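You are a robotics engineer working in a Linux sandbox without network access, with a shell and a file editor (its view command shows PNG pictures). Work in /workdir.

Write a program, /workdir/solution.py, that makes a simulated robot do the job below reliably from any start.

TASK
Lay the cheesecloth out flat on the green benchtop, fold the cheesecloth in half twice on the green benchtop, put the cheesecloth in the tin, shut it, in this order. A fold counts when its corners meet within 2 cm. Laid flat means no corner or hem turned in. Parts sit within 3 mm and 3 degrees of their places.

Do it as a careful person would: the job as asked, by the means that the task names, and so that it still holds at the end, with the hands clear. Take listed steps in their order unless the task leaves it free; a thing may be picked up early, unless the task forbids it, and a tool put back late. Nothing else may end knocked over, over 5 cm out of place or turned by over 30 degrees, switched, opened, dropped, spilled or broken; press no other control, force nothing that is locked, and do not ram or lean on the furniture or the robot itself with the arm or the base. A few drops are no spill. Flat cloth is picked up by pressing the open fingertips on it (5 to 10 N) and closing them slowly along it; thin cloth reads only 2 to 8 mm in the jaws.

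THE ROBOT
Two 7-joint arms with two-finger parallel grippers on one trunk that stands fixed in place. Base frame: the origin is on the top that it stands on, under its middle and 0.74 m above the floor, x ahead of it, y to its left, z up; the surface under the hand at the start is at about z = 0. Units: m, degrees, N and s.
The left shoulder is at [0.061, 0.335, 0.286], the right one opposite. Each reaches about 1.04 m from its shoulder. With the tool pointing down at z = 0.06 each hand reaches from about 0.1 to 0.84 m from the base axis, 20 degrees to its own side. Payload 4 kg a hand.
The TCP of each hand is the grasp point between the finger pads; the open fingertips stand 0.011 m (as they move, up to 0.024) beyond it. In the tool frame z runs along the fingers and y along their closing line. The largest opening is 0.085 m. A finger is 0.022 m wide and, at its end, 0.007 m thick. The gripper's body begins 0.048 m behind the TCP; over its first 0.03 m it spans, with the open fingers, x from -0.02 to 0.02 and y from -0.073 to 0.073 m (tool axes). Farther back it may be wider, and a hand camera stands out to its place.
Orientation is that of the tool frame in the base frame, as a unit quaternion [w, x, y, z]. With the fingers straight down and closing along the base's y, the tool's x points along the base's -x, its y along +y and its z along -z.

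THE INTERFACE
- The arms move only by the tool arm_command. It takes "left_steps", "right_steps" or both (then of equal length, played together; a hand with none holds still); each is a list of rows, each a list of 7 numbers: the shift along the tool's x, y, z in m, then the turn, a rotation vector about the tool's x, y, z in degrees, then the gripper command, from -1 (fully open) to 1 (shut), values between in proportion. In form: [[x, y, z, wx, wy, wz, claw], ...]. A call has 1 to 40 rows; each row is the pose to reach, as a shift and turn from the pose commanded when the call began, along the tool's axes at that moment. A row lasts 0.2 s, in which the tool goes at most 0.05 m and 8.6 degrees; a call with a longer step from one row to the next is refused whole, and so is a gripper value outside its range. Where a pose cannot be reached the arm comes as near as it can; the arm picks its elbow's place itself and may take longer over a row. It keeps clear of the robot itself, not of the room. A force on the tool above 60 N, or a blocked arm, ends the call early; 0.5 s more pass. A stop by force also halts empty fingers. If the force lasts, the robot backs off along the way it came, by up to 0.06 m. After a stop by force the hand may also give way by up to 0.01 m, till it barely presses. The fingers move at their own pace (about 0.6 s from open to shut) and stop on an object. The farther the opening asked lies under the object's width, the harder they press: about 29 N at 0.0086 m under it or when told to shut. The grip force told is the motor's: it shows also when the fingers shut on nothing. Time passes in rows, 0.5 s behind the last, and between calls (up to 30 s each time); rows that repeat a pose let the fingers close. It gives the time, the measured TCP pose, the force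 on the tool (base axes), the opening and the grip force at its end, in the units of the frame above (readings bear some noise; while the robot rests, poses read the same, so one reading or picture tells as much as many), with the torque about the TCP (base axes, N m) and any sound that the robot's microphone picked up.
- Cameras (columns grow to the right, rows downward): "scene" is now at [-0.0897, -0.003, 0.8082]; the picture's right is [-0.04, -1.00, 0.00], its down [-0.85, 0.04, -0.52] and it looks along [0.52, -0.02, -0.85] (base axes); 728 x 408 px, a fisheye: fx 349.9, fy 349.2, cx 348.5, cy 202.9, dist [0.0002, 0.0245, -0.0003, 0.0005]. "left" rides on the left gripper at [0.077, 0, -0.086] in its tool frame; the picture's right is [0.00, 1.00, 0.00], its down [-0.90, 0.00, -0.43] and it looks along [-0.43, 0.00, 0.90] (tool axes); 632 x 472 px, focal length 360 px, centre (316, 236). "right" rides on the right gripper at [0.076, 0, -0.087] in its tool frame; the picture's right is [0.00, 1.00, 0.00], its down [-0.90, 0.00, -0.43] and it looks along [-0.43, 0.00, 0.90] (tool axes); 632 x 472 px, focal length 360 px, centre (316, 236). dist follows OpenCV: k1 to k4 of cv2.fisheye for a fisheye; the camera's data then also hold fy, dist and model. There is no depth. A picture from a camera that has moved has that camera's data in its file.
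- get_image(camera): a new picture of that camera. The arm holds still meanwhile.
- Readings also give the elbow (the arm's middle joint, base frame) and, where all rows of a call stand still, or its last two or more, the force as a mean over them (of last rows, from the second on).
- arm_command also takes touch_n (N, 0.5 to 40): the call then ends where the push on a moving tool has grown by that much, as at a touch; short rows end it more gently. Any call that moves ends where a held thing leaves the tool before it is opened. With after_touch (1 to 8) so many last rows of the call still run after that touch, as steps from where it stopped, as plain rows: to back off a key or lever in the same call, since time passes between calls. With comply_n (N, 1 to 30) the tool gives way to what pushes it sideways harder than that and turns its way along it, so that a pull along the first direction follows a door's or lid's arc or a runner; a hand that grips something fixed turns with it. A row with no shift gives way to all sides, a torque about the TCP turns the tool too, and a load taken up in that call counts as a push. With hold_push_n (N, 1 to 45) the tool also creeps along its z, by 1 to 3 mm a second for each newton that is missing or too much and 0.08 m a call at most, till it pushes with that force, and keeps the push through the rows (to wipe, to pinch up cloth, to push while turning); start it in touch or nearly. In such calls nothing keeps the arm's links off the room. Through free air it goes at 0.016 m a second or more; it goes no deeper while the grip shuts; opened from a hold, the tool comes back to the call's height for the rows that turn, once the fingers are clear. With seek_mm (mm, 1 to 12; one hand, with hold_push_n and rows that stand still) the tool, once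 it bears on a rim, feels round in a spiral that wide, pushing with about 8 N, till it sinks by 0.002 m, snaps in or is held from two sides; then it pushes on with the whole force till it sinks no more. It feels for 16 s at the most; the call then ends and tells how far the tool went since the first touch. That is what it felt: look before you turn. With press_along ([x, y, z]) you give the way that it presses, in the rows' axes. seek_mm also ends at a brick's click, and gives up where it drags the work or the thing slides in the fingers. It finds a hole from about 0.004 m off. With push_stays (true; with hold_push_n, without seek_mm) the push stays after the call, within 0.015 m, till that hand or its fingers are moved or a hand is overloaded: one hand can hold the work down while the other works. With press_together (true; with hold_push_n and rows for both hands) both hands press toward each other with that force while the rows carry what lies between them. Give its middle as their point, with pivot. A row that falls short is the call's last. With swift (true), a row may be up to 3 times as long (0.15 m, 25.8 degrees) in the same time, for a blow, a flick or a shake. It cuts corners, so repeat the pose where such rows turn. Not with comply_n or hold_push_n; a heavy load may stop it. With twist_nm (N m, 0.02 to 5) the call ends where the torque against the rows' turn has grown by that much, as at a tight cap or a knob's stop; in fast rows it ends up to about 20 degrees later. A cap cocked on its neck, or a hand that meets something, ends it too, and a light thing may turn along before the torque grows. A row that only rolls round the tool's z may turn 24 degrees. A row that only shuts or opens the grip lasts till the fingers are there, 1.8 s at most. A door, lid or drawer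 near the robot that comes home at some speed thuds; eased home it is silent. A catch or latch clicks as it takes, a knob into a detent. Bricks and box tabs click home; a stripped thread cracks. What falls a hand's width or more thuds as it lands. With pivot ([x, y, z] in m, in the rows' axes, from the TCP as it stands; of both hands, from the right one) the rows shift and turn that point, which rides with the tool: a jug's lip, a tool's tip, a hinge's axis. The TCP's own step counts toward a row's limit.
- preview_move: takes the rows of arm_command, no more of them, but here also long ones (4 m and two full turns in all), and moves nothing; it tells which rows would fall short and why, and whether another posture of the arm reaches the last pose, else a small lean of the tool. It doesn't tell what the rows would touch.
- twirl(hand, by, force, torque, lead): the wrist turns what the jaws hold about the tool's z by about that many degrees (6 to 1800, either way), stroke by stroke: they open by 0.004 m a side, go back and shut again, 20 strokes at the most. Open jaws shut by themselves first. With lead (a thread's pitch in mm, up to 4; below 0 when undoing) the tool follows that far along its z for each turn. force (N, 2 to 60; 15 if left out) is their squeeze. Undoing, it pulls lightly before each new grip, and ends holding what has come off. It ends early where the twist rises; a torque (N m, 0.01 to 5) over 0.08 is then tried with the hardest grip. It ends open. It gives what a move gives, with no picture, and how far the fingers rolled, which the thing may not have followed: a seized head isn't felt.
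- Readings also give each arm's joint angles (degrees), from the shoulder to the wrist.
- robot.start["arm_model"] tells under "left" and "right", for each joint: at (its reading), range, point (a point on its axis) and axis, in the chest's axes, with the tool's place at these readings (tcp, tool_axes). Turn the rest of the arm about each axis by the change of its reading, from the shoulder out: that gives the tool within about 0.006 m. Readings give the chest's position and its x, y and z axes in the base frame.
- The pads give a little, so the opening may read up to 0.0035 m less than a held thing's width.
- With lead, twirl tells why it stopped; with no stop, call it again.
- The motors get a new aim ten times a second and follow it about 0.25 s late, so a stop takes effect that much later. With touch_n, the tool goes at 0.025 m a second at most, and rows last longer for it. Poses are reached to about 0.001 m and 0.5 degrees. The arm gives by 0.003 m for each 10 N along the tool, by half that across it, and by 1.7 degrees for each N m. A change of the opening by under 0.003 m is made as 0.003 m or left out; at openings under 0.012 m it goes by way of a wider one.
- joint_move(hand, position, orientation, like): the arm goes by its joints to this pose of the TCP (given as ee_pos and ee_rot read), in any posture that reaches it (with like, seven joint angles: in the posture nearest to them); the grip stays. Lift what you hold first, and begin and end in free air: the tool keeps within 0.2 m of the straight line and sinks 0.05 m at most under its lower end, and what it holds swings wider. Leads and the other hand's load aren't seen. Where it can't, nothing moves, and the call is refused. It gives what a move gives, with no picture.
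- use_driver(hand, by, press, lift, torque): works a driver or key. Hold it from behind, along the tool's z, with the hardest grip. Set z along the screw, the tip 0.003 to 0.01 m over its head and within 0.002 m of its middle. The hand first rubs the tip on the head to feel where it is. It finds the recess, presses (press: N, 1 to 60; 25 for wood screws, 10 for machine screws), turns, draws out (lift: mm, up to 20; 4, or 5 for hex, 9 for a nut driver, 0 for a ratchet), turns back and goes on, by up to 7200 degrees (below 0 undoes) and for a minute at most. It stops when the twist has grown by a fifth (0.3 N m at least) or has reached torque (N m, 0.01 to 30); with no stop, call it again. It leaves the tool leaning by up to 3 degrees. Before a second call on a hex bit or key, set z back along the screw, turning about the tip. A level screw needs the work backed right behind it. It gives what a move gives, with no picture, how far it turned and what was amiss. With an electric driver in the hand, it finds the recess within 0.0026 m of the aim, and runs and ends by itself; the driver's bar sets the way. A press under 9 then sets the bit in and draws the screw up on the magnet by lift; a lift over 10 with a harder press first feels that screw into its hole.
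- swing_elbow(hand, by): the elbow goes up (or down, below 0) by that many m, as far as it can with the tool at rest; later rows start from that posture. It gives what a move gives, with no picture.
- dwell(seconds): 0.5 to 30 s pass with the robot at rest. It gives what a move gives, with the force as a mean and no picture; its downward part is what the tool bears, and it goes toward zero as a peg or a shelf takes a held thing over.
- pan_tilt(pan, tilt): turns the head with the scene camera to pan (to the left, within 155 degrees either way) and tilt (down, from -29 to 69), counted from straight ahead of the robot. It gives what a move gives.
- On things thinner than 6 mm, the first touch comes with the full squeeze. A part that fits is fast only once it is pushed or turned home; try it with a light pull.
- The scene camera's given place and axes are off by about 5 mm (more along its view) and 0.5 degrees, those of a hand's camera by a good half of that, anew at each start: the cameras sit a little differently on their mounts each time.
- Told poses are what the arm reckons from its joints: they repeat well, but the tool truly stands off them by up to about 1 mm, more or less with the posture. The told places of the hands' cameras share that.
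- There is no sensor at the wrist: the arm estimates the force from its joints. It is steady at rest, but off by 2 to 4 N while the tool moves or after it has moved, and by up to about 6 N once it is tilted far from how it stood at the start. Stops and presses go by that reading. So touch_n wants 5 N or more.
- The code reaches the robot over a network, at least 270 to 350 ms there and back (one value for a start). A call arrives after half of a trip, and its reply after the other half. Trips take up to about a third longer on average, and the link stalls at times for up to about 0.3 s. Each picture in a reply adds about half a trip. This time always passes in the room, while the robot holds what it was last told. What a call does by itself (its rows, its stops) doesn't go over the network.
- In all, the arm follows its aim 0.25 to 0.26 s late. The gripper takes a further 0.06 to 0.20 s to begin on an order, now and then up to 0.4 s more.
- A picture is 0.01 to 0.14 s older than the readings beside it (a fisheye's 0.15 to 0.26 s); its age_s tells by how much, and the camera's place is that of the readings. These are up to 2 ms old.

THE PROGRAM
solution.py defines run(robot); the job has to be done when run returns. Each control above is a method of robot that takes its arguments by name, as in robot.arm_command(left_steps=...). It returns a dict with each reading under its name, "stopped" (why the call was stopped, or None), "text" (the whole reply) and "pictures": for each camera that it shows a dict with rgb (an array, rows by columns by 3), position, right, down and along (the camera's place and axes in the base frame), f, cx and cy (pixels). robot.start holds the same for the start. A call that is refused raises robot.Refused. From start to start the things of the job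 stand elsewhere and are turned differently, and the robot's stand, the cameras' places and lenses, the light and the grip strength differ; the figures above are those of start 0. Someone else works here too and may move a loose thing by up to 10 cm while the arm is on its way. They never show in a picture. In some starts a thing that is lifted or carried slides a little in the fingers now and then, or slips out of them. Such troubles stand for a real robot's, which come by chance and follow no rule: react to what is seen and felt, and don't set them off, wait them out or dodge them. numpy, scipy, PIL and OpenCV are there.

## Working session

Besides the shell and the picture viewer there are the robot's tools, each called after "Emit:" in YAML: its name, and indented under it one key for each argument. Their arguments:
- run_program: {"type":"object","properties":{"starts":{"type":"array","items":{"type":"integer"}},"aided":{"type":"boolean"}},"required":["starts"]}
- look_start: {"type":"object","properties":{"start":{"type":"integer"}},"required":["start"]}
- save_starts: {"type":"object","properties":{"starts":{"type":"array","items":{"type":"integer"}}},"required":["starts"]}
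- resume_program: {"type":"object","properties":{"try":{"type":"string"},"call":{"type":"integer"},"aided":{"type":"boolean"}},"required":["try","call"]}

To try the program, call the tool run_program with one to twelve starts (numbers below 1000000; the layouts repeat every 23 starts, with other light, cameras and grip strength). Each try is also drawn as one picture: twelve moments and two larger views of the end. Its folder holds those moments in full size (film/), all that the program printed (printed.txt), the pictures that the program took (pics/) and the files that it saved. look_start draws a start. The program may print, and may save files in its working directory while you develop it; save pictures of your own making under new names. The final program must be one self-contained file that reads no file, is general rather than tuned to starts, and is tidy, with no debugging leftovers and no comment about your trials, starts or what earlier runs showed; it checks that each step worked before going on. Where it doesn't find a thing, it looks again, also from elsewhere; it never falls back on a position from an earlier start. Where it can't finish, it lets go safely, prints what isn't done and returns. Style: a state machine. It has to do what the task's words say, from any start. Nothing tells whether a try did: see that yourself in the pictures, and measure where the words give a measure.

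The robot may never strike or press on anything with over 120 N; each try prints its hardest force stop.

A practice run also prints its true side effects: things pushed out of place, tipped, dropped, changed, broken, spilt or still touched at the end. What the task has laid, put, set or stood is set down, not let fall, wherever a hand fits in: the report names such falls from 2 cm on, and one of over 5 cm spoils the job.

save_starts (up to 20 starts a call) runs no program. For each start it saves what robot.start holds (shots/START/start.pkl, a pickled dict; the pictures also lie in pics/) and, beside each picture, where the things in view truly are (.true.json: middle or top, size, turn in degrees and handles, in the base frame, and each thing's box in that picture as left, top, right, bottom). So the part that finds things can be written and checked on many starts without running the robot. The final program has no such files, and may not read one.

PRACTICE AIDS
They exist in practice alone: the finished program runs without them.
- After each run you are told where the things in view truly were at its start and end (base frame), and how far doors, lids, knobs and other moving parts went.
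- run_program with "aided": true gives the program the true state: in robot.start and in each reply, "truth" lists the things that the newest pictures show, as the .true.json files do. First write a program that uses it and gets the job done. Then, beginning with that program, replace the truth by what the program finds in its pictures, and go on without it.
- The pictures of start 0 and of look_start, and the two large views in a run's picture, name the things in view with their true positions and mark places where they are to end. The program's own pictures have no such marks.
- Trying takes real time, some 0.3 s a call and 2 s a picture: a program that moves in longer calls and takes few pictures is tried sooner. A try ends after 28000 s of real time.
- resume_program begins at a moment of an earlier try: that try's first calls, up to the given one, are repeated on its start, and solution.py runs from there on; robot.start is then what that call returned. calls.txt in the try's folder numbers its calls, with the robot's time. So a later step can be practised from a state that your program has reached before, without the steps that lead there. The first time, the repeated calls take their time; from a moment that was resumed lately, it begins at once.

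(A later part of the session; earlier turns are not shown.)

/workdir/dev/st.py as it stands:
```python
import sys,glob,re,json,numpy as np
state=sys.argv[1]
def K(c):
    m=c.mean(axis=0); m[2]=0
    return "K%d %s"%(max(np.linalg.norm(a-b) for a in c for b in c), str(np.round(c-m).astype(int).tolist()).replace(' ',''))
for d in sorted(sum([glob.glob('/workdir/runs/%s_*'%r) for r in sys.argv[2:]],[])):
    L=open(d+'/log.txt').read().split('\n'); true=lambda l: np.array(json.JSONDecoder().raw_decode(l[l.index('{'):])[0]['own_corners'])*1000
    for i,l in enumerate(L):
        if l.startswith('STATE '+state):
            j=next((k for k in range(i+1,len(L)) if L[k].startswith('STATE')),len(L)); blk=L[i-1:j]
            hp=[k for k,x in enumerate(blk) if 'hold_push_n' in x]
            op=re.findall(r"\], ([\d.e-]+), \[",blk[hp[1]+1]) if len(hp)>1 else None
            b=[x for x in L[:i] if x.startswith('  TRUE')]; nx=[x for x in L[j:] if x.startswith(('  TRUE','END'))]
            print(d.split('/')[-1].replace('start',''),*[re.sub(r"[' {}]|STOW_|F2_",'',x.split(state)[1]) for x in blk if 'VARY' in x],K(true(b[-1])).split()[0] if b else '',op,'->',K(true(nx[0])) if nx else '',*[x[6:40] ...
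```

```bash
cd /workdir; for n in 047 048; do echo == $n; cut -c1-330 runs/${n}_*/log.txt | grep -v "SHAPE\|TRUE" | head -14; done; echo; sed -n '69,82p' runs/036_start1/log.txt | cut -c1-330; sed -n '171,196p' runs/036_start1/log.txt | cut -c1-330; sed -n '58,86p' runs/036_start14/log.txt | cut -c1-330;  sed -n '146,158p' runs/042_start2/log.txt | cut -c1-330
```

```text
== 047
    #1 t=224.4 rows=2   ('l', [0.274, -0.08, 0.399], [-0.0, 1.0, -1.0], 0.0852, [78, 17, 11]) ('r', [0.404, -0.491, 0.244], [-1.0, 1.0, -1.0], 0.0852, [-24, 14, 2])
    #2 get_image {'camera': 'left'}
VARIANT {'spots': (0.25, 0.75)}
  cost inf [0.02335044 0.99972731]
  PINCH [('left', [0.266, -0.227], 89, -361, [-0.0, -3.0], 0.0, False), ('right', [0.354, -0.229], 89, -181, [-0.0, -3.0], 0.0, False)]
    #3 t=232.7 rows=26   ('l', [0.267, -0.24, 0.168], [-1.0, 10.0, 4.0], 0.0404, [69, 48, -3]) ('r', [0.363, -0.265, 0.158], [1.0, -9.0, -6.0], 0.0404, [0, 13, -10]) right hand out of reach, approached as far as the arm can: row 25 (row 25: the arm would meet the other arm; short by 0.007 m and 0.0 degrees)
    #4 t=238.5 rows=2   ('l', [0.27, -0.243, 0.095], [-4.0, 52.0, 16.0], 0.0404, [101, 80, 98]) ('r', [0.358, -0.268, 0.106], [3.0, -57.0, -16.0], 0.0404, [4, 19, -1]) right hand out of reach, approached as far as the arm can: row 2 (row 2: the arm would meet the other arm; short by 0.021 m and 0.0 degrees)
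    #5 t=242.3 rows=2 {'touch_n': 14} stopped in row 1 (left hand): the arm was blocked (hand on the other a ('l', [0.3, -0.234, 0.066], [2.0, 0.0, -1.0], 0.0404, [102, 82, 95]) ('r', [0.361, -0.259, 0.079], [-1.0, -0.0, 0.0], 0.0404, [2, 25, -4])
CRASH Traceback (most recent call last):
  File "solution.py", line 1792, in run
    try: globals().get("experiment", lambda r: Job(r).run())(SPY)
         ~~~~~~~~~~~~~~~~~~~~~~~~~~~~~~~~~~~~~~~~~~~~~~~~~~~^^^^^
  File "<string>", line 5, in experiment
  File "<string>", line 25, in fold2
== 048
    #1 t=224.4 rows=2   ('l', [0.274, -0.08, 0.399], [-0.0, 1.0, -1.0], 0.0852, [78, 17, 11]) ('r', [0.404, -0.491, 0.244], [-1.0, 1.0, -1.0], 0.0852, [-24, 14, 2])
    #2 get_image {'camera': 'left'}
VARIANT {'spots': (0.1, 0.9), 'sweep': 0.04}
  cost inf [0.02359666 0.9997216 ]
  PINCH [('left', [0.24, -0.226], 89, -361, [10.0, -3.0], 0.15, False), ('right', [0.381, -0.229], 89, -181, [-0.0, -3.0], 0.0, False)]
    #3 t=231.7 rows=27   ('l', [0.247, -0.236, 0.174], [1.0, 1.0, -0.0], 0.0404, [57, 52, -28]) ('r', [0.387, -0.266, 0.16], [-0.0, -2.0, 2.0], 0.0404, [1, 15, -9]) left hand out of reach, approached as far as the arm can: row 26 (row 26: the arm would meet the other arm; short by 0.012 m and 7.0 degrees) right hand out of reach
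    REFUSED joint_move left it found no way there; nothing moved
    REFUSED joint_move left it found no way there; nothing moved
CRASH Traceback (most recent call last):
  File "solution.py", line 1792, in run
    try: globals().get("experiment", lambda r: Job(r).run())(SPY)
         ~~~~~~~~~~~~~~~~~~~~~~~~~~~~~~~~~~~~~~~~~~~~~~~~~~~^^^^^
  File "<string>", line 5, in experiment
  File "<string>", line 25, in fold2

STATE fold_once t=139.8 real=313
  PINCH [('left', [0.247, -0.165], 84, -186, [-0.0, -3.0], 0.0, False), ('right', [0.562, -0.19], 84, -186, [-0.0, -3.0], 0.0, False)]
    #49 t=145.4 rows=19   ('l', [0.243, -0.185, 0.089], [-0.0, 1.0, 0.0], 0.0373) ('r', [0.562, -0.211, 0.088], [0.0, -2.0, -0.0], 0.0368)
    #50 t=148.6 rows=2 {'touch_n': 12}  ('l', [0.244, -0.185, 0.03], [1.0, -0.0, 2.0], 0.0373) ('r', [0.561, -0.21, 0.03], [-1.0, -2.0, 1.0], 0.0368)
    #51 t=150.2 rows=4 {'hold_push_n': 14}  ('l', [0.244, -0.186, 0.023], [-2.0, 2.0, 11.0], 0.0384) ('r', [0.561, -0.21, 0.024], [-6.0, -2.0, 15.0], 0.038)
    #52 t=152.1 rows=5 {'hold_push_n': 14}  ('l', [0.247, -0.17, 0.026], [-1.0, -3.0, 12.0], 0.0028) ('r', [0.566, -0.192, 0.026], [-2.0, -4.0, 12.0], 0.0028)
    #53 t=153.1 rows=1   ('l', [0.246, -0.165, 0.037], [0.0, 1.0, 0.0], 0.0028) ('r', [0.562, -0.191, 0.037], [0.0, -2.0, -1.0], 0.0028)
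    #54 t=158.7 rows=23   ('l', [0.272, 0.129, 0.03], [0.0, 1.0, 2.0], 0.0028) ('r', [0.593, 0.095, 0.032], [-2.0, -1.0, -3.0], 0.0028)
  HELD {"own_corners": [[0.599, 0.094, 0.014], [0.607, 0.119, 0.017], [0.262, 0.153, 0.003], [0.268, 0.129, 0.006]], "lies_open": 0.49, "top_z": 0.019}
    #55 t=161.8 rows=9   ('l', [0.275, 0.168, 0.074], [0.0, 0.0, 2.0], 0.0297) ('r', [0.598, 0.133, 0.074], [-1.0, 1.0, -2.0], 0.0299)
STATE inspect t=161.8 real=365
    #56 t=169.0 rows=32   ('l', [0.436, 0.113, 0.398], [0.0, 2.0, 1.0], 0.0851) ('r', [0.212, -0.655, 0.277], [0.0, -1.0, -1.0], 0.0851)
    #57 get_image {'camera': 'left'}
  SHAPE area 0.0631 whole True sides [0.3642, 0.1738, 0.355, 0.17] blunt [0.001, 0.001, 0.001, 0.001] wavy 0.0056 creases 141 corners [[0.243, -0.015], [0.606, -0.047], [0.615, 0.127], [0.261, 0.155]]
STATE fold_once t=352.7 real=842
  PINCH [('left', [0.258, -0.178], 88, -182, [-0.0, -3.0], 0.0, False), ('right', [0.579, -0.182], 88, -182, [-0.0, -3.0], 0.0, False)]
    #115 t=359.6 rows=20   ('l', [0.272, -0.181, 0.19], [-0.0, 2.0, 2.0], 0.0373) ('r', [0.577, -0.247, 0.161], [-1.0, -0.0, 0.0], 0.0373)
PRINT fold_once: the left hand fell short of its pose
STATE inspect t=359.6 real=847
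    #116 t=364.8 rows=18   ('l', [0.426, 0.108, 0.399], [0.0, 1.0, 1.0], 0.0849) ('r', [0.213, -0.656, 0.274], [0.0, -0.0, 0.0], 0.0851)
    #117 get_image {'camera': 'left'}
    #118 t=367.2 rows=4   ('l', [0.423, 0.062, 0.469], [-2.0, 2.0, 3.0], 0.0849) ('r', [0.212, -0.656, 0.274], [1.0, 0.0, 0.0], 0.0851)
    #119 get_image {'camera': 'left'}
    #120 t=369.5 rows=3   ('l', [0.423, 0.027, 0.47], [-0.0, 2.0, 1.0], 0.0849) ('r', [0.212, -0.657, 0.274], [-0.0, -0.0, 1.0], 0.0851)
    #121 get_image {'camera': 'left'}
  SHAPE area 0.1227 whole True sides [0.3506, 0.3521, 0.3473, 0.3498] blunt [0.003, 0.008, 0.004, 0.002] wavy 0.0090 creases 64 corners [[0.242, -0.209], [0.592, -0.214], [0.603, 0.138], [0.256, 0.141]]
  TRUE {"own_corners": [[0.244, -0.204, 0.001], [0.261, 0.14, 0.003], [0.604, 0.132, 0.002], [0.589, -0.201, 0.015]], "lies_open": 0.95, "top_z": 0.015}
STATE fold_once t=369.5 real=857
  PINCH [('left', [0.258, -0.178], 88, -182, [-0.0, -3.0], 0.0, False), ('right', [0.578, -0.182], 88, -182, [-0.0, -3.0], 0.0, False)]
    #122 t=375.9 rows=20   ('l', [0.258, -0.198, 0.089], [0.0, 1.0, 2.0], 0.0373) ('r', [0.578, -0.201, 0.09], [0.0, -1.0, 0.0], 0.0375)
    #123 t=379.1 rows=2 {'touch_n': 12}  ('l', [0.257, -0.196, 0.03], [1.0, 1.0, 1.0], 0.0373) ('r', [0.577, -0.203, 0.029], [-1.0, -1.0, 0.0], 0.0375)
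    #124 t=380.8 rows=4 {'hold_push_n': 14}  ('l', [0.257, -0.198, 0.023], [-2.0, 2.0, 12.0], 0.0384) ('r', [0.578, -0.203, 0.023], [-6.0, -2.0, 14.0], 0.0389)
    #125 t=382.6 rows=5 {'hold_push_n': 14}  ('l', [0.257, -0.182, 0.025], [-1.0, -2.0, 14.0], 0.0028) ('r', [0.581, -0.181, 0.026], [-2.0, 1.0, 12.0], 0.0021)
    #126 t=383.6 rows=1   ('l', [0.258, -0.178, 0.037], [-1.0, 1.0, 0.0], 0.0028) ('r', [0.578, -0.184, 0.036], [-1.0, -1.0, -0.0], 0.0021)
    #127 t=389.0 rows=23   ('l', [0.268, 0.11, 0.03], [-1.0, 0.0, 3.0], 0.0028) ('r', [0.586, 0.108, 0.031], [0.0, -3.0, 0.0], 0.0021)
  HELD {"own_corners": [[0.256, 0.11, 0.007], [0.27, 0.162, 0.001], [0.611, 0.158, 0.002], [0.592, 0.108, 0.026]], "lies_open": 0.52, "top_z": 0.03}
    #128 t=392.2 rows=9   ('l', [0.269, 0.149, 0.074], [2.0, 1.0, 1.0], 0.0299) ('r', [0.588, 0.147, 0.074], [0.0, -1.0, -0.0], 0.0299)
STATE inspect t=392.2 real=893
    #129 t=399.7 rows=33   ('l', [0.429, 0.108, 0.399], [0.0, 1.0, 1.0], 0.0851) ('r', [0.209, -0.655, 0.274], [1.0, -1.0, 2.0], 0.0851)
    #130 get_image {'camera': 'left'}
STATE fold_once t=123.4 real=303
  PINCH [('left', [0.181, -0.147], 75, -195, [-1.0, -3.0], 0.0, False), ('right', [0.483, -0.228], 75, -195, [-1.0, -3.0], 0.0, False)]
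    #39 t=131.6 rows=16   ('l', [0.184, -0.161, 0.173], [1.0, -0.0, -2.0], 0.0376) ('r', [0.477, -0.247, 0.153], [-1.0, 2.0, -2.0], 0.0368)
PRINT fold_once: the left hand fell short of its pose
    #40 t=134.0 rows=2   ('r', [0.476, -0.246, 0.153], [-1.0, 2.0, -1.0], 0.0669)
    #41 t=135.1 rows=1   ('r', [0.476, -0.247, 0.154], [-0.0, 1.0, -2.0], 0.0669)
    #42 swing_elbow {'hand': 'left', 'by': 0.3}
STATE inspect t=137.6 real=316
    #43 t=141.7 rows=16   ('l', [0.408, 0.088, 0.4], [0.0, 2.0, -2.0], 0.0848) ('r', [0.21, -0.655, 0.274], [0.0, -0.0, -1.0], 0.0851)
    #44 get_image {'camera': 'left'}
    #45 t=144.3 rows=4   ('l', [0.398, 0.042, 0.47], [-2.0, 2.0, -2.0], 0.0851) ('r', [0.213, -0.657, 0.274], [-1.0, 2.0, -0.0], 0.0851)
    #46 get_image {'camera': 'left'}
    #47 t=146.7 rows=3   ('l', [0.388, 0.01, 0.468], [-2.0, 1.0, -2.0], 0.0848) ('r', [0.212, -0.656, 0.274], [-1.0, 1.0, -1.0], 0.0851)
    #48 get_image {'camera': 'left'}
  SHAPE area 0.1240 whole True sides [0.3417, 0.3465, 0.349, 0.347] blunt [0.008, 0.0, 0.009, 0.003] wavy 0.0092 creases 0 corners [[0.159, -0.172], [0.489, -0.262], [0.584, 0.072], [0.247, 0.164]]
  TRUE {"own_corners": [[0.172, -0.155, 0.017], [0.483, -0.261, 0.016], [0.569, 0.07, 0.015], [0.247, 0.161, 0.001]], "lies_open": 0.98, "top_z": 0.017}
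STATE fold_once t=146.7 real=330
  PINCH [('left', [0.182, -0.145], 75, -195, [-1.0, -3.0], 0.0, False), ('right', [0.483, -0.228], 75, -195, [-1.0, -3.0], 0.0, False)]
    #49 t=152.0 rows=17   ('l', [0.178, -0.165, 0.089], [-1.0, 1.0, -1.0], 0.0371) ('r', [0.479, -0.248, 0.089], [-2.0, 0.0, -1.0], 0.0376)
    #50 t=155.3 rows=2 {'touch_n': 12}  ('l', [0.177, -0.165, 0.029], [0.0, 1.0, -2.0], 0.0371) ('r', [0.478, -0.247, 0.03], [-1.0, 1.0, -2.0], 0.0376)
    #51 t=157.1 rows=4 {'hold_push_n': 14}  ('l', [0.176, -0.167, 0.023], [-2.0, 2.0, 14.0], 0.0384) ('r', [0.478, -0.247, 0.024], [-5.0, -2.0, 16.0], 0.0384)
    #52 t=158.9 rows=5 {'hold_push_n': 14}  ('l', [0.182, -0.151, 0.025], [-3.0, -3.0, 14.0], 0.0029) ('r', [0.486, -0.23, 0.025], [-3.0, -2.0, 12.0], 0.0029)
    #53 t=160.0 rows=1   ('l', [0.182, -0.146, 0.036], [0.0, -1.0, -3.0], 0.0029) ('r', [0.484, -0.229, 0.038], [0.0, 1.0, -2.0], 0.0029)
    #54 t=165.5 rows=23   ('l', [0.252, 0.131, 0.029], [0.0, -1.0, -2.0], 0.0029) ('r', [0.561, 0.046, 0.029], [-2.0, 1.0, 1.0], 0.0029)
  HELD {"own_corners": [[0.252, 0.13, 0.027], [0.571, 0.043, 0.02], [0.576, 0.074, 0.014], [0.252, 0.159, 0.001]], "lies_open": 0.5, "top_z": 0.027}
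    #55 t=168.6 rows=9   ('l', [0.261, 0.168, 0.075], [-0.0, 0.0, -2.0], 0.0296) ('r', [0.572, 0.083, 0.075], [0.0, 1.0, -0.0], 0.0296)
STATE inspect t=168.6 real=388
    #56 t=175.6 rows=30   ('l', [0.408, 0.088, 0.398], [-2.0, 1.0, -2.0], 0.0851) ('r', [0.209, -0.654, 0.275], [-1.0, 0.0, 0.0], 0.0851)
    #57 get_image {'camera': 'left'}
STATE fold_once t=308.9 real=519
  PINCH [('left', [0.152, -0.174], 90, -360, [15.0, -3.0], 0.26, False), ('right', [0.471, -0.168], 90, -180, [0.0, -3.0], 0.0, False)]
    #103 t=317.3 rows=27   ('l', [0.156, -0.195, 0.154], [2.0, -1.0, 0.0], 0.0367, [53, 49, -39]) ('r', [0.471, -0.188, 0.152], [1.0, 0.0, -0.0], 0.0372, [12, 27, -6])
    #104 t=318.6 rows=2   ('l', [0.158, -0.194, 0.089], [1.0, -0.0, 1.0], 0.0367, [53, 54, -36]) ('r', [0.471, -0.188, 0.089], [-0.0, 0.0, -3.0], 0.0372, [13, 33, -6])
    #105 t=322.0 rows=2 {'touch_n': 14}  ('l', [0.158, -0.194, 0.029], [1.0, 0.0, 0.0], 0.0367, [54, 59, -34]) ('r', [0.471, -0.187, 0.03], [1.0, -1.0, -2.0], 0.0372, [14, 40, -5])
    #106 t=323.6 rows=4 {'hold_push_n': 14}  ('l', [0.156, -0.196, 0.024], [3.0, -1.0, 13.0], 0.0385, [54, 59, -34]) ('r', [0.472, -0.187, 0.023], [-3.0, -3.0, 15.0], 0.0392, [14, 41, -4])
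    #107 t=325.5 rows=5 {'hold_push_n': 14}  ('l', [0.155, -0.181, 0.026], [1.0, -10.0, 12.0], 0.0044, [53, 57, -34]) ('r', [0.475, -0.169, 0.025], [1.0, -4.0, 15.0], 0.0033, [16, 41, -5])
    #108 t=327.1 rows=1   ('l', [0.154, -0.174, 0.036], [-0.0, -3.0, -2.0], 0.0024, [53, 56, -35]) ('r', [0.471, -0.168, 0.037], [-1.0, -0.0, -3.0], 0.0029, [16, 40, -5])
    #109 t=332.6 rows=23   ('l', [0.156, 0.119, 0.031], [2.0, -3.0, 2.0], 0.0024, [25, 38, -34]) ('r', [0.474, 0.125, 0.032], [0.0, -0.0, -1.0], 0.0029, [47, 57, -1])
  HELD {"own_corners": [[0.483, 0.16, 0.009], [0.131, 0.145, 0.001], [0.14, 0.119, 0.009], [0.485, 0.125, 0.011]], "lies_open": 0.5, "top_z": 0.024}
    #110 t=335.4 rows=6   ('l', [0.155, 0.14, 0.063], [0.0, -2.0, -0.0], 0.0304, [16, 33, -41]) ('r', [0.474, 0.145, 0.064], [1.0, 0.0, -4.0], 0.0299, [49, 56, 0])
STATE inspect t=335.4 real=560
    #111 t=340.7 rows=22   ('l', [0.156, 0.14, 0.153], [2.0, -2.0, -2.0], 0.0304, [-2, 19, -59]) ('r', [0.402, -0.491, 0.245], [0.0, 0.0, -1.0], 0.0851, [-19, 13, 8])
```

```bash
cd /workdir; python3 dev/st.py stow 036 037 038 039 040 041 042 043 044 057 2>&1 | cut -c1-220; ls -d runs/03* runs/04* | sed 's/_start.*//' | uniq -c
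```

```text
036_14 K28 [] -> K30 [[2,4,34],[4,-12,12],[-4,-2,16],[-1,10,34]]
036_19 K99 [] -> K193 [[-29,-32,5],[98,96,5],[-37,-36,42],[-32,-28,8]]
042_1 SIGN:1 K10 ['0.0039'] -> K14 [[2,5,13],[-4,-6,6],[-2,1,5],[6,1,14]]
042_11 SIGN:-1 K20 ['0.0032'] -> K39 [[-22,11,5],[12,-6,5],[12,-8,8],[-2,2,7]]
042_2 SIGN:-1 K39 ['0.0033'] -> K51 [[-2,-9,8],[-30,6,14],[21,1,12],[10,3,10]]
042_4 SIGN:1 K12 ['0.0043'] -> K14 [[1,-2,24],[-4,2,11],[0,2,11],[2,-2,13]]
042_6 SIGN:1 K60 ['0.0027'] -> K114 [[-38,14,23],[-46,14,14],[25,2,10],[59,-32,9]]
042_8 SIGN:1 K15 ['0.004'] -> K18 [[6,6,16],[3,-5,19],[-4,-4,8],[-6,2,5]]
042_9 SIGN:-1 K45 ['0.004'] -> K65 [[18,29,5],[2,-19,10],[13,-2,12],[-34,-9,15]]
044_11 TURN:0,SWEEP:0 K32 ['0.0027'] -> K320 [[-139,80,21],[132,-89,1],[136,-81,1],[-128,90,15]]
044_17 TURN:180,SWEEP:0.02 K21 ['0.0044'] -> K216 [[8,44,16],[10,55,23],[9,58,25],[-26,-156,31]]
057_0 BITE:0.04 K26 ['0.0024'] -> K258 [[31,52,12],[-79,-174,1],[22,62,14],[27,62,10]]
057_1 BITE:0.04 K13 ['0.0028'] -> K286 [[39,136,19],[-51,-136,1],[-32,-134,1],[44,134,17]]
057_10 BITE:0.04 K15 ['0.0039'] -> K20 [[-3,0,8],[-4,4,28],[4,-5,15],[4,1,10]]
057_11 BITE:0.04 K16 ['0.0025'] -> K249 [[-16,115,17],[24,-131,13],[15,-97,1],[-22,113,13]]
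057_11 BITE:0.05 K47 ['0.004'] -> K47 [[-8,-2,6],[-6,0,5],[-6,-7,45],[20,9,8]]
057_2 BITE:0.04 K95 ['0.0033'] -> K247 [[121,-58,1],[-51,100,6],[-45,102,5],[-25,-144,22]]
057_3 BITE:0.04 K20 ['0.0037'] -> K47 [[-21,22,5],[0,-4,19],[9,-12,20],[13,-8,10]]
057_4 BITE:0.04 K23 ['0.0019'] -> K250 [[-2,121,16],[-6,-125,5],[2,-121,1],[4,125,14]]
057_5 BITE:0.04 K20 ['0.0027'] -> K90 [[-24,5,12],[-26,-25,5],[60,7,5],[-10,14,13]]
057_8 BITE:0.04 K35 ['0.0027'] -> K248 [[15,63,19],[13,52,5],[-53,-175,3],[24,60,18]]
057_9 BITE:0.05 K30 ['0.0043'] -> K26 [[9,-6,30],[1,-10,5],[-9,8,17],[0,8,22]]
      1 runs/030
      1 runs/031
      1 runs/032
      1 runs/033
      1 runs/034
      1 runs/035
     12 runs/036
      1 runs/037
      1 runs/038
      1 runs/039
      1 runs/040
      1 runs/041
     12 runs/042
     12 runs/043
     12 runs/044
      1 runs/045
      1 runs/046
      1 runs/047
      1 runs/048
      1 runs/049
```

```bash
cd /workdir; grep -n "def stow" -A26 /tmp/src_042/4_job.py; grep -n "def pinch" -A16 /tmp/src_042/4_job.py; grep -n "def pinches_at" -A16 /tmp/src_042/3_plan.py; grep -n "def fold_again" -A14 /tmp/src_042/4_job.py; tail -8 /tmp/src_042/4_job.py; python3 dev/tr.py 042 | cut -c1-400
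```

```text
158:    def stow(self):
159-        """Hang the packet up by a corner and draw it down into the tin, along the tin's diagonal."""
160-        eyes, arms, hand = self.eyes, self.arms, self.eyes.hand
161-        centre = self.corners.mean(axis=0)
162-        corner = max(self.corners, key=lambda point: STOW_SIGN * (point - centre) @ sum(self.folds))
163-        inward, half, bite = heading(centre - corner), CLOTH / 2 / math.sqrt(2), STOW_BITE
164-        options = []
165-        for pinch, k in itertools.product(pinches_at(hand, corner + bite * direction(inward), inward, bite), range(4)):
166-            way = eyes.tin.yaw + 45 + 90 * k
167-            turn = wrap(way + STOW_TURN - inward)
168-            path = [eased(hand, Pose(eyes.tin.centre + ahead * direction(way), z, pinch.pose.yaw + turn, 0.0), z < 0.1)
169-                    for ahead, z in ((0.01 - half, 0.30), (0.01 - half, 0.23), (0.05 - half, 0.16), (0.0, 0.087),
170-                                     (half - bite - 0.01, 0.03), (half - bite + 0.005, 0.014))]
171-            cost = pinch.cost ** 2 + max(cost for cost, _ in path) ** 2 + abs(turn) / 1000
172-            options.append((cost, pinch, [pose for _, pose in path], direction(way)))
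173-        _, pinch, path, way = min(options, key=lambda option: option[0])
174-        self.pinch({hand: pinch})
175-        held = arms.pose[hand].but(lean=(0.0, 0.0))
176-        self.carry(Leg({hand: held.shifted(0.04 * direction(inward), z=0.15)}, 0.02),
177-                   Leg({hand: eased(hand, held.shifted(0.1 * direction(inward), z=0.30), False)[1]}, 0.02),
178-                   Leg({hand: path[0]}, 0.025, arc=True), Leg({hand: path[0]}, rows=3))
179-        self.carry(*(Leg({hand: pose}, 0.015) for pose in path[1:]))
180-        self.release([hand], STOW_SWEEP * way, 0.07)
181-        return self.check_tin
182-
183-    def check_tin(self):
184-        """See whether the folded cloth lies inside the tin."""
274:    def pinch(self, pinches):
275-        """Press the open fingers on the cloth, close them along it, and make sure that they hold it."""
276-        arms = self.arms
277-        self.approach({hand: pinch.pose for hand, pinch in pinches.items()})
278-        arms.move({hand: pinch.pose.but(z=0.006) for hand, pinch in pinches.items()}, touch=14)
279-        if max(arms.pose[hand].z for hand in pinches) > 0.035:
280-            raise Setback("the fingers met something above the cloth")
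281-        push = 5 if any(pinch.top_only for pinch in pinches.values()) else 14
282-        arms.send([arms.all(pinches)] * 4, hold_push_n=push)
283-        arms.send([{hand: arms.pose[hand].shifted((pinch.anchor - pinch.pose.xy) * share, gap=pinch.pose.gap * (1 - share))
284-                    for hand, pinch in pinches.items()} for share in (0.25, 0.5, 0.75, 1.0, 1.0)], hold_push_n=push)
285-        arms.lift(pinches, 0.02)
286-        if min(map(arms.opening, pinches)) < EMPTY:
287-            raise Setback("the fingers closed on nothing")
288-
289-    def carry(self, *legs):
290-        """Move with a load, which must stay in the fingers."""
25:def pinches_at(hand, anchor, inward, bite=BITE, top_only=False, tilt=3.0):
26-    """The ways in which a hand can pinch at the anchor, closing along the inward heading.
27-
28-    The tilt lowers the outer finger, or below 0 the inner one.
29-    """
30-    way, gap = direction(inward), bite + HEM_MARGIN
31-    centre, lean = (anchor, 0 * way) if top_only else (anchor - way * gap / 2, -tilt * way)
32-    options = [eased(hand, Pose(centre, 0.0, yaw, gap, lean)) for yaw in yaw_choices(hand, centre, inward + 90, 180)]
33-    return [Pinch(pose, anchor, inward, cost, top_only) for cost, pose in options]
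34-
35-
36-def strokes_at(hand, edge, outward, reach):
37-    """The ways to iron up to an edge: a pinch in reverse, whose inner finger pins the cloth."""
38-    return pinches_at(hand, edge - reach * direction(outward), outward + 180, reach, tilt=-1.5)
39-
40-
41-def fingers_fit(pinch, eyes):
151:    def fold_again(self):
152-        """One hand carries a short side over to the other, toward the tin if it can."""
153-        options = [self.fold_option(k, {hand: 0.5 + FOLD_OFF * np.sign((b - a) @ self.folds[0])}, 0.034)
154-                   for k, (a, b) in enumerate(sides(self.corners)) if length(b - a) < 0.75 * CLOTH for hand in HANDS]
155-        return self.fold([replace(fold, cost=fold.cost + abs(length(fold.centre - SHOULDER[self.eyes.hand][:2]) - 0.45))
156-                          for fold in options], 0.05, 0.010)
157-
158-    def stow(self):
159-        """Hang the packet up by a corner and draw it down into the tin, along the tin's diagonal."""
160-        eyes, arms, hand = self.eyes, self.arms, self.eyes.hand
161-        centre = self.corners.mean(axis=0)
162-        corner = max(self.corners, key=lambda point: STOW_SIGN * (point - centre) @ sum(self.folds))
163-        inward, half, bite = heading(centre - corner), CLOTH / 2 / math.sqrt(2), STOW_BITE
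164-        options = []
165-        for pinch, k in itertools.product(pinches_at(hand, corner + bite * direction(inward), inward, bite), range(4)):

OLD_LAYING, LAY_SWEEP, LAY_REACH = False, 0.02, 0.062
FOLD_SIDE, FOLD_OFF, FOLD_SWEEP, FOLD_REACH = 0.015, 0.0, 0.02, 0.062
STOW_SIGN, STOW_BITE, STOW_TURN, STOW_SWEEP = 1, 0.05, 180, 0.02


def run(robot):
    Job(robot).run()
0: [25%] s {OLD_LAYING:True,LAY_REACH:0.062} [97%] {FOLD_REACH:0.062} 
    F1 o2.4,2.4 [p17,13 c59] {FOLD_REACH:0,FOLD_OFF:0} F2 o6.5 [K17/15 c0] s {OLD_LAYING:True,LAY_REACH:0.062} <spread: a move was stopped: stopped in row 16 (left hand): t> [p59,48] s {OLD_LAYING:False,LAY_REACH:0} <spread: slip> [17%] s [30%] s {OLD_LAYING:False,LAY_REACH:0} [77%] s {OLD_LAYING:False,LAY_REACH:0.062} [94%] iron [95% c173] iron [95% c90] s {OLD_LAYING:True,LAY_REACH:0.062} [95%] 
    F1 o2.4,2.9 [p50,13 c1302] {FOLD_REACH:0.062,FOLD_OFF:0} F2 o7.9 [K41/31 c1001] s {OLD_LAYING:False,LAY_REACH:0.062} <spread: slip> [K95/94] s {OLD_LAYING:False,LAY_REACH:0.062} [56%] <Stopped, as 'spread' was tried too often. Not done: lay the > t=685.0 END 56%
1: <make_room: the knob is not between the fingers> [27%] s {OLD_LAYING:False,LAY_REACH:0.062} [86%] s {OLD_LAYING:False,LAY_REACH:0.062} [99%] {FOLD_REACH:0} 
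    F1 o2.3,2.8 [p6,11 c78] {FOLD_REACH:0.062,FOLD_OFF:0} F2 o6.0 [K10/9 c0] {SIGN:1} stow o3.9 h:K15/5 tin [K14/12 c17] bring_lid bring_lid shut check_lid finish <Done: the cloth is folded twice and lies in the shut tin.> t=382.8 END K14/12
2: [28%] s [32%] s {OLD_LAYING:False,LAY_REACH:0.062} [49%] s {OLD_LAYING:False,LAY_REACH:0} [82%] s {OLD_LAYING:True,LAY_REACH:0.062} [92%] s {OLD_LAYING:False,LAY_REACH:0.062} [100%] {FOLD_REACH:0} 
    F1 o2.4,2.9 [p22,24 c23] {FOLD_REACH:0,FOLD_OFF:0.2} F2 o4.4 [K39/33 c3036] {SIGN:-1} stow o3.3 h:K51/51 tin [K51/51 c335] bring_lid shut check_lid finish <Done: the cloth is folded twice and lies in the shut tin.> t=458.8 END K51/51
3: [26%] s {OLD_LAYING:False,LAY_REACH:0.062} [68%] s {OLD_LAYING:False,LAY_REACH:0.062} [98%] {FOLD_REACH:0} 
    F1 o2.8,2.1 [p11,35 c52] {FOLD_REACH:0,FOLD_OFF:0} F2 o3.2 [K28/27 c391] s {OLD_LAYING:True,LAY_REACH:0.062} <spread: a move was stopped: stopped in row 21 (left hand): t> [23%] s {OLD_LAYING:True,LAY_REACH:0} [37%] s {OLD_LAYING:False,LAY_REACH:0.062} [59%] s {OLD_LAYING:False,LAY_REACH:0.062} [83%] s {OLD_LAYING:False,LAY_REACH:0.062} [91%] s {OLD_LAYING:False,LAY_REACH:0} [97%] iron [97% c2
    F1 o2.1,2.8 [p25,15 c143] {FOLD_REACH:0.062,FOLD_OFF:0.2} F2 o6.9 [K24/24 c1726] s {OLD_LAYING:False,LAY_REACH:0} <spread: slip> [p15,21] <Stopped, as 'spread' was tried too often. Not done: lay the > t=627.7 END p15,21
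4: [28%] s {OLD_LAYING:True,LAY_REACH:0} [72%] s {OLD_LAYING:True,LAY_REACH:0.062} [97%] {FOLD_REACH:0} 
    F1 o2.8,2.5 [p17,26 c227] {FOLD_REACH:0,FOLD_OFF:0.2} F2 o4.7 [K24/24 c2433] s {OLD_LAYING:False,LAY_REACH:0.062} <spread: slip> [p51,30] s {OLD_LAYING:True,LAY_REACH:0.062} <spread: slip> [p55,55] s [33%] s {OLD_LAYING:False,LAY_REACH:0.062} [81%] s {OLD_LAYING:False,LAY_REACH:0} [95%] {FOLD_REACH:0.062} 
    F1 o2.8,2.8 [p10,22 c99] s {OLD_LAYING:False,LAY_REACH:0.062} [93%] {FOLD_REACH:0.062} 
    F1 o2.8,2.5 [p6,1 c1154] {FOLD_REACH:0.062,FOLD_OFF:0.2} F2 o5.9 [K12/10 c12] {SIGN:1} stow o4.3 h:K16/6 tin [K14/6 c706] bring_lid shut <shut: the lid is not where it was> bring_lid shut <shut: the lid is not where it was> bring_lid shut <shut: the lid is not where it was> bring_lid shut <shut: the lid is not where it was> bring_lid shut <shut: the lid is not where it was> bring_lid shut <shu
5: [27%] s [46%] s {OLD_LAYING:False,LAY_REACH:0} [77%] s {OLD_LAYING:False,LAY_REACH:0.062} [78%] s {OLD_LAYING:False,LAY_REACH:0} [82%] s {OLD_LAYING:False,LAY_REACH:0} [81%] s {OLD_LAYING:False,LAY_REACH:0.062} [82%] s {OLD_LAYING:False,LAY_REACH:0.062} [83%] s [25%] s {OLD_LAYING:False,LAY_REACH:0.062} [85%] <Stopped, as 'spread' was tried too often. Not done: lay the > t=439.3 END 85%
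6: [28%] s {OLD_LAYING:False,LAY_REACH:0.062} [84%] s {OLD_LAYING:True,LAY_REACH:0} [98%] {FOLD_REACH:0} 
    F1 o2.7,2.7 [p55,31 c775] {FOLD_REACH:0.062,FOLD_OFF:0} F2 o7.1 [K60/60 c0] {SIGN:1} stow o2.7 h:K101/100 tin [p12,48 c789] bring_lid bring_lid shut check_lid finish <Done: the cloth is folded twice and lies in the shut tin.> t=325.4 END p12,48
7: [27%] s [33%] s {OLD_LAYING:False,LAY_REACH:0} [92%] s <spread: empty> [95%] s {OLD_LAYING:False,LAY_REACH:0.062} [95%] {FOLD_REACH:0} 
    F1 o1.9,2.9 [p16,11 c421] {FOLD_REACH:0,FOLD_OFF:0} F2 o4.8 [K27/13 c60] s [p96,42] s [33%] s {OLD_LAYING:True,LAY_REACH:0} [33%] s {OLD_LAYING:False,LAY_REACH:0.062} [33%] s {OLD_LAYING:False,LAY_REACH:0.062} [85%] <Stopped, as 'spread' was tried too often. Not done: lay the > t=484.3 END 85%
8: [28%] s {OLD_LAYING:False,LAY_REACH:0.062} [82%] s {OLD_LAYING:True,LAY_REACH:0.062} [82%] s {OLD_LAYING:False,LAY_REACH:0.062} [82%] s {OLD_LAYING:True,LAY_REACH:0.062} [84%] s {OLD_LAYING:False,LAY_REACH:0.062} [99%] {FOLD_REACH:0} 
    F1 o2.7,2.3 [p23,17 c1618] {FOLD_REACH:0,FOLD_OFF:0} F2 o6.3 [K15/13 c311] {SIGN:1} stow o4.0 h:K29/5 tin [K18/14 c94] bring_lid shut check_lid finish <Done: the cloth is folded twice and lies in the shut tin.> t=426.7 END K18/14
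9: [24%] s {OLD_LAYING:True,LAY_REACH:0.062} [85%] s {OLD_LAYING:False,LAY_REACH:0} <spread: slip> [41%] s {OLD_LAYING:False,LAY_REACH:0.062} [69%] s {OLD_LAYING:False,LAY_REACH:0} [95%] {FOLD_REACH:0} 
    F1 o2.6,2.3 [p36,15 c1451] {FOLD_REACH:0,FOLD_OFF:0.2} F2 o5.0 [K45/43 c1942] {SIGN:-1} stow o4.0 h:K62/62 tin [K65/64 c1322] bring_lid bring_lid shut check_lid finish <Done: the cloth is folded twice and lies in the shut tin.> t=399.1 END K65/65
10: <make_room: slip> <make_room: the knob is not between the fingers> [26%] s {OLD_LAYING:True,LAY_REACH:0} [78%] s {OLD_LAYING:False,LAY_REACH:0} [91%] s {OLD_LAYING:False,LAY_REACH:0.062} [94%] {FOLD_REACH:0} 
    F1 o3.9,3.9 [p31,28 c726] {FOLD_REACH:0.062,FOLD_OFF:0.2} F2 o3.5 [K41/33 c1785] s {OLD_LAYING:False,LAY_REACH:0.062} [27%] s {OLD_LAYING:True,LAY_REACH:0.062} [p38,97] s {OLD_LAYING:False,LAY_REACH:0} [33%] s {OLD_LAYING:True,LAY_REACH:0.062} [92%] s {OLD_LAYING:True,LAY_REACH:0.062} [91%] s {OLD_LAYING:False,LAY_REACH:0.062} [92%] <Stopped, as 'spread' was tried too often. Not done: lay the 
11: <make_room: the knob is not between the fingers> [24%] s {OLD_LAYING:False,LAY_REACH:0} [79%] s {OLD_LAYING:False,LAY_REACH:0} [97%] {FOLD_REACH:0} 
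    F1 o2.7,2.5 [p30,25 c657] {FOLD_REACH:0.062,FOLD_OFF:0} F2 o4.7 [K37/37 c1383] s {OLD_LAYING:False,LAY_REACH:0.062} [71%] s {OLD_LAYING:False,LAY_REACH:0.062} [97%] {FOLD_REACH:0} 
    F1 o2.7,2.7 [p27,18 c994] {FOLD_REACH:0.062,FOLD_OFF:0} F2 o6.0 [K20/20 c107] {SIGN:-1} stow o3.2 h:K40/40 tin [K39/39 c200] bring_lid shut <shut: the lid is not where it was> bring_lid shut <shut: the lid is not where it was> bring_lid shut <shut: the lid is not where it was> bring_lid shut check_lid <check_lid: the lid does not sit in the tin> bring_lid tin [K39/39 c207] bring_lid shut check
```

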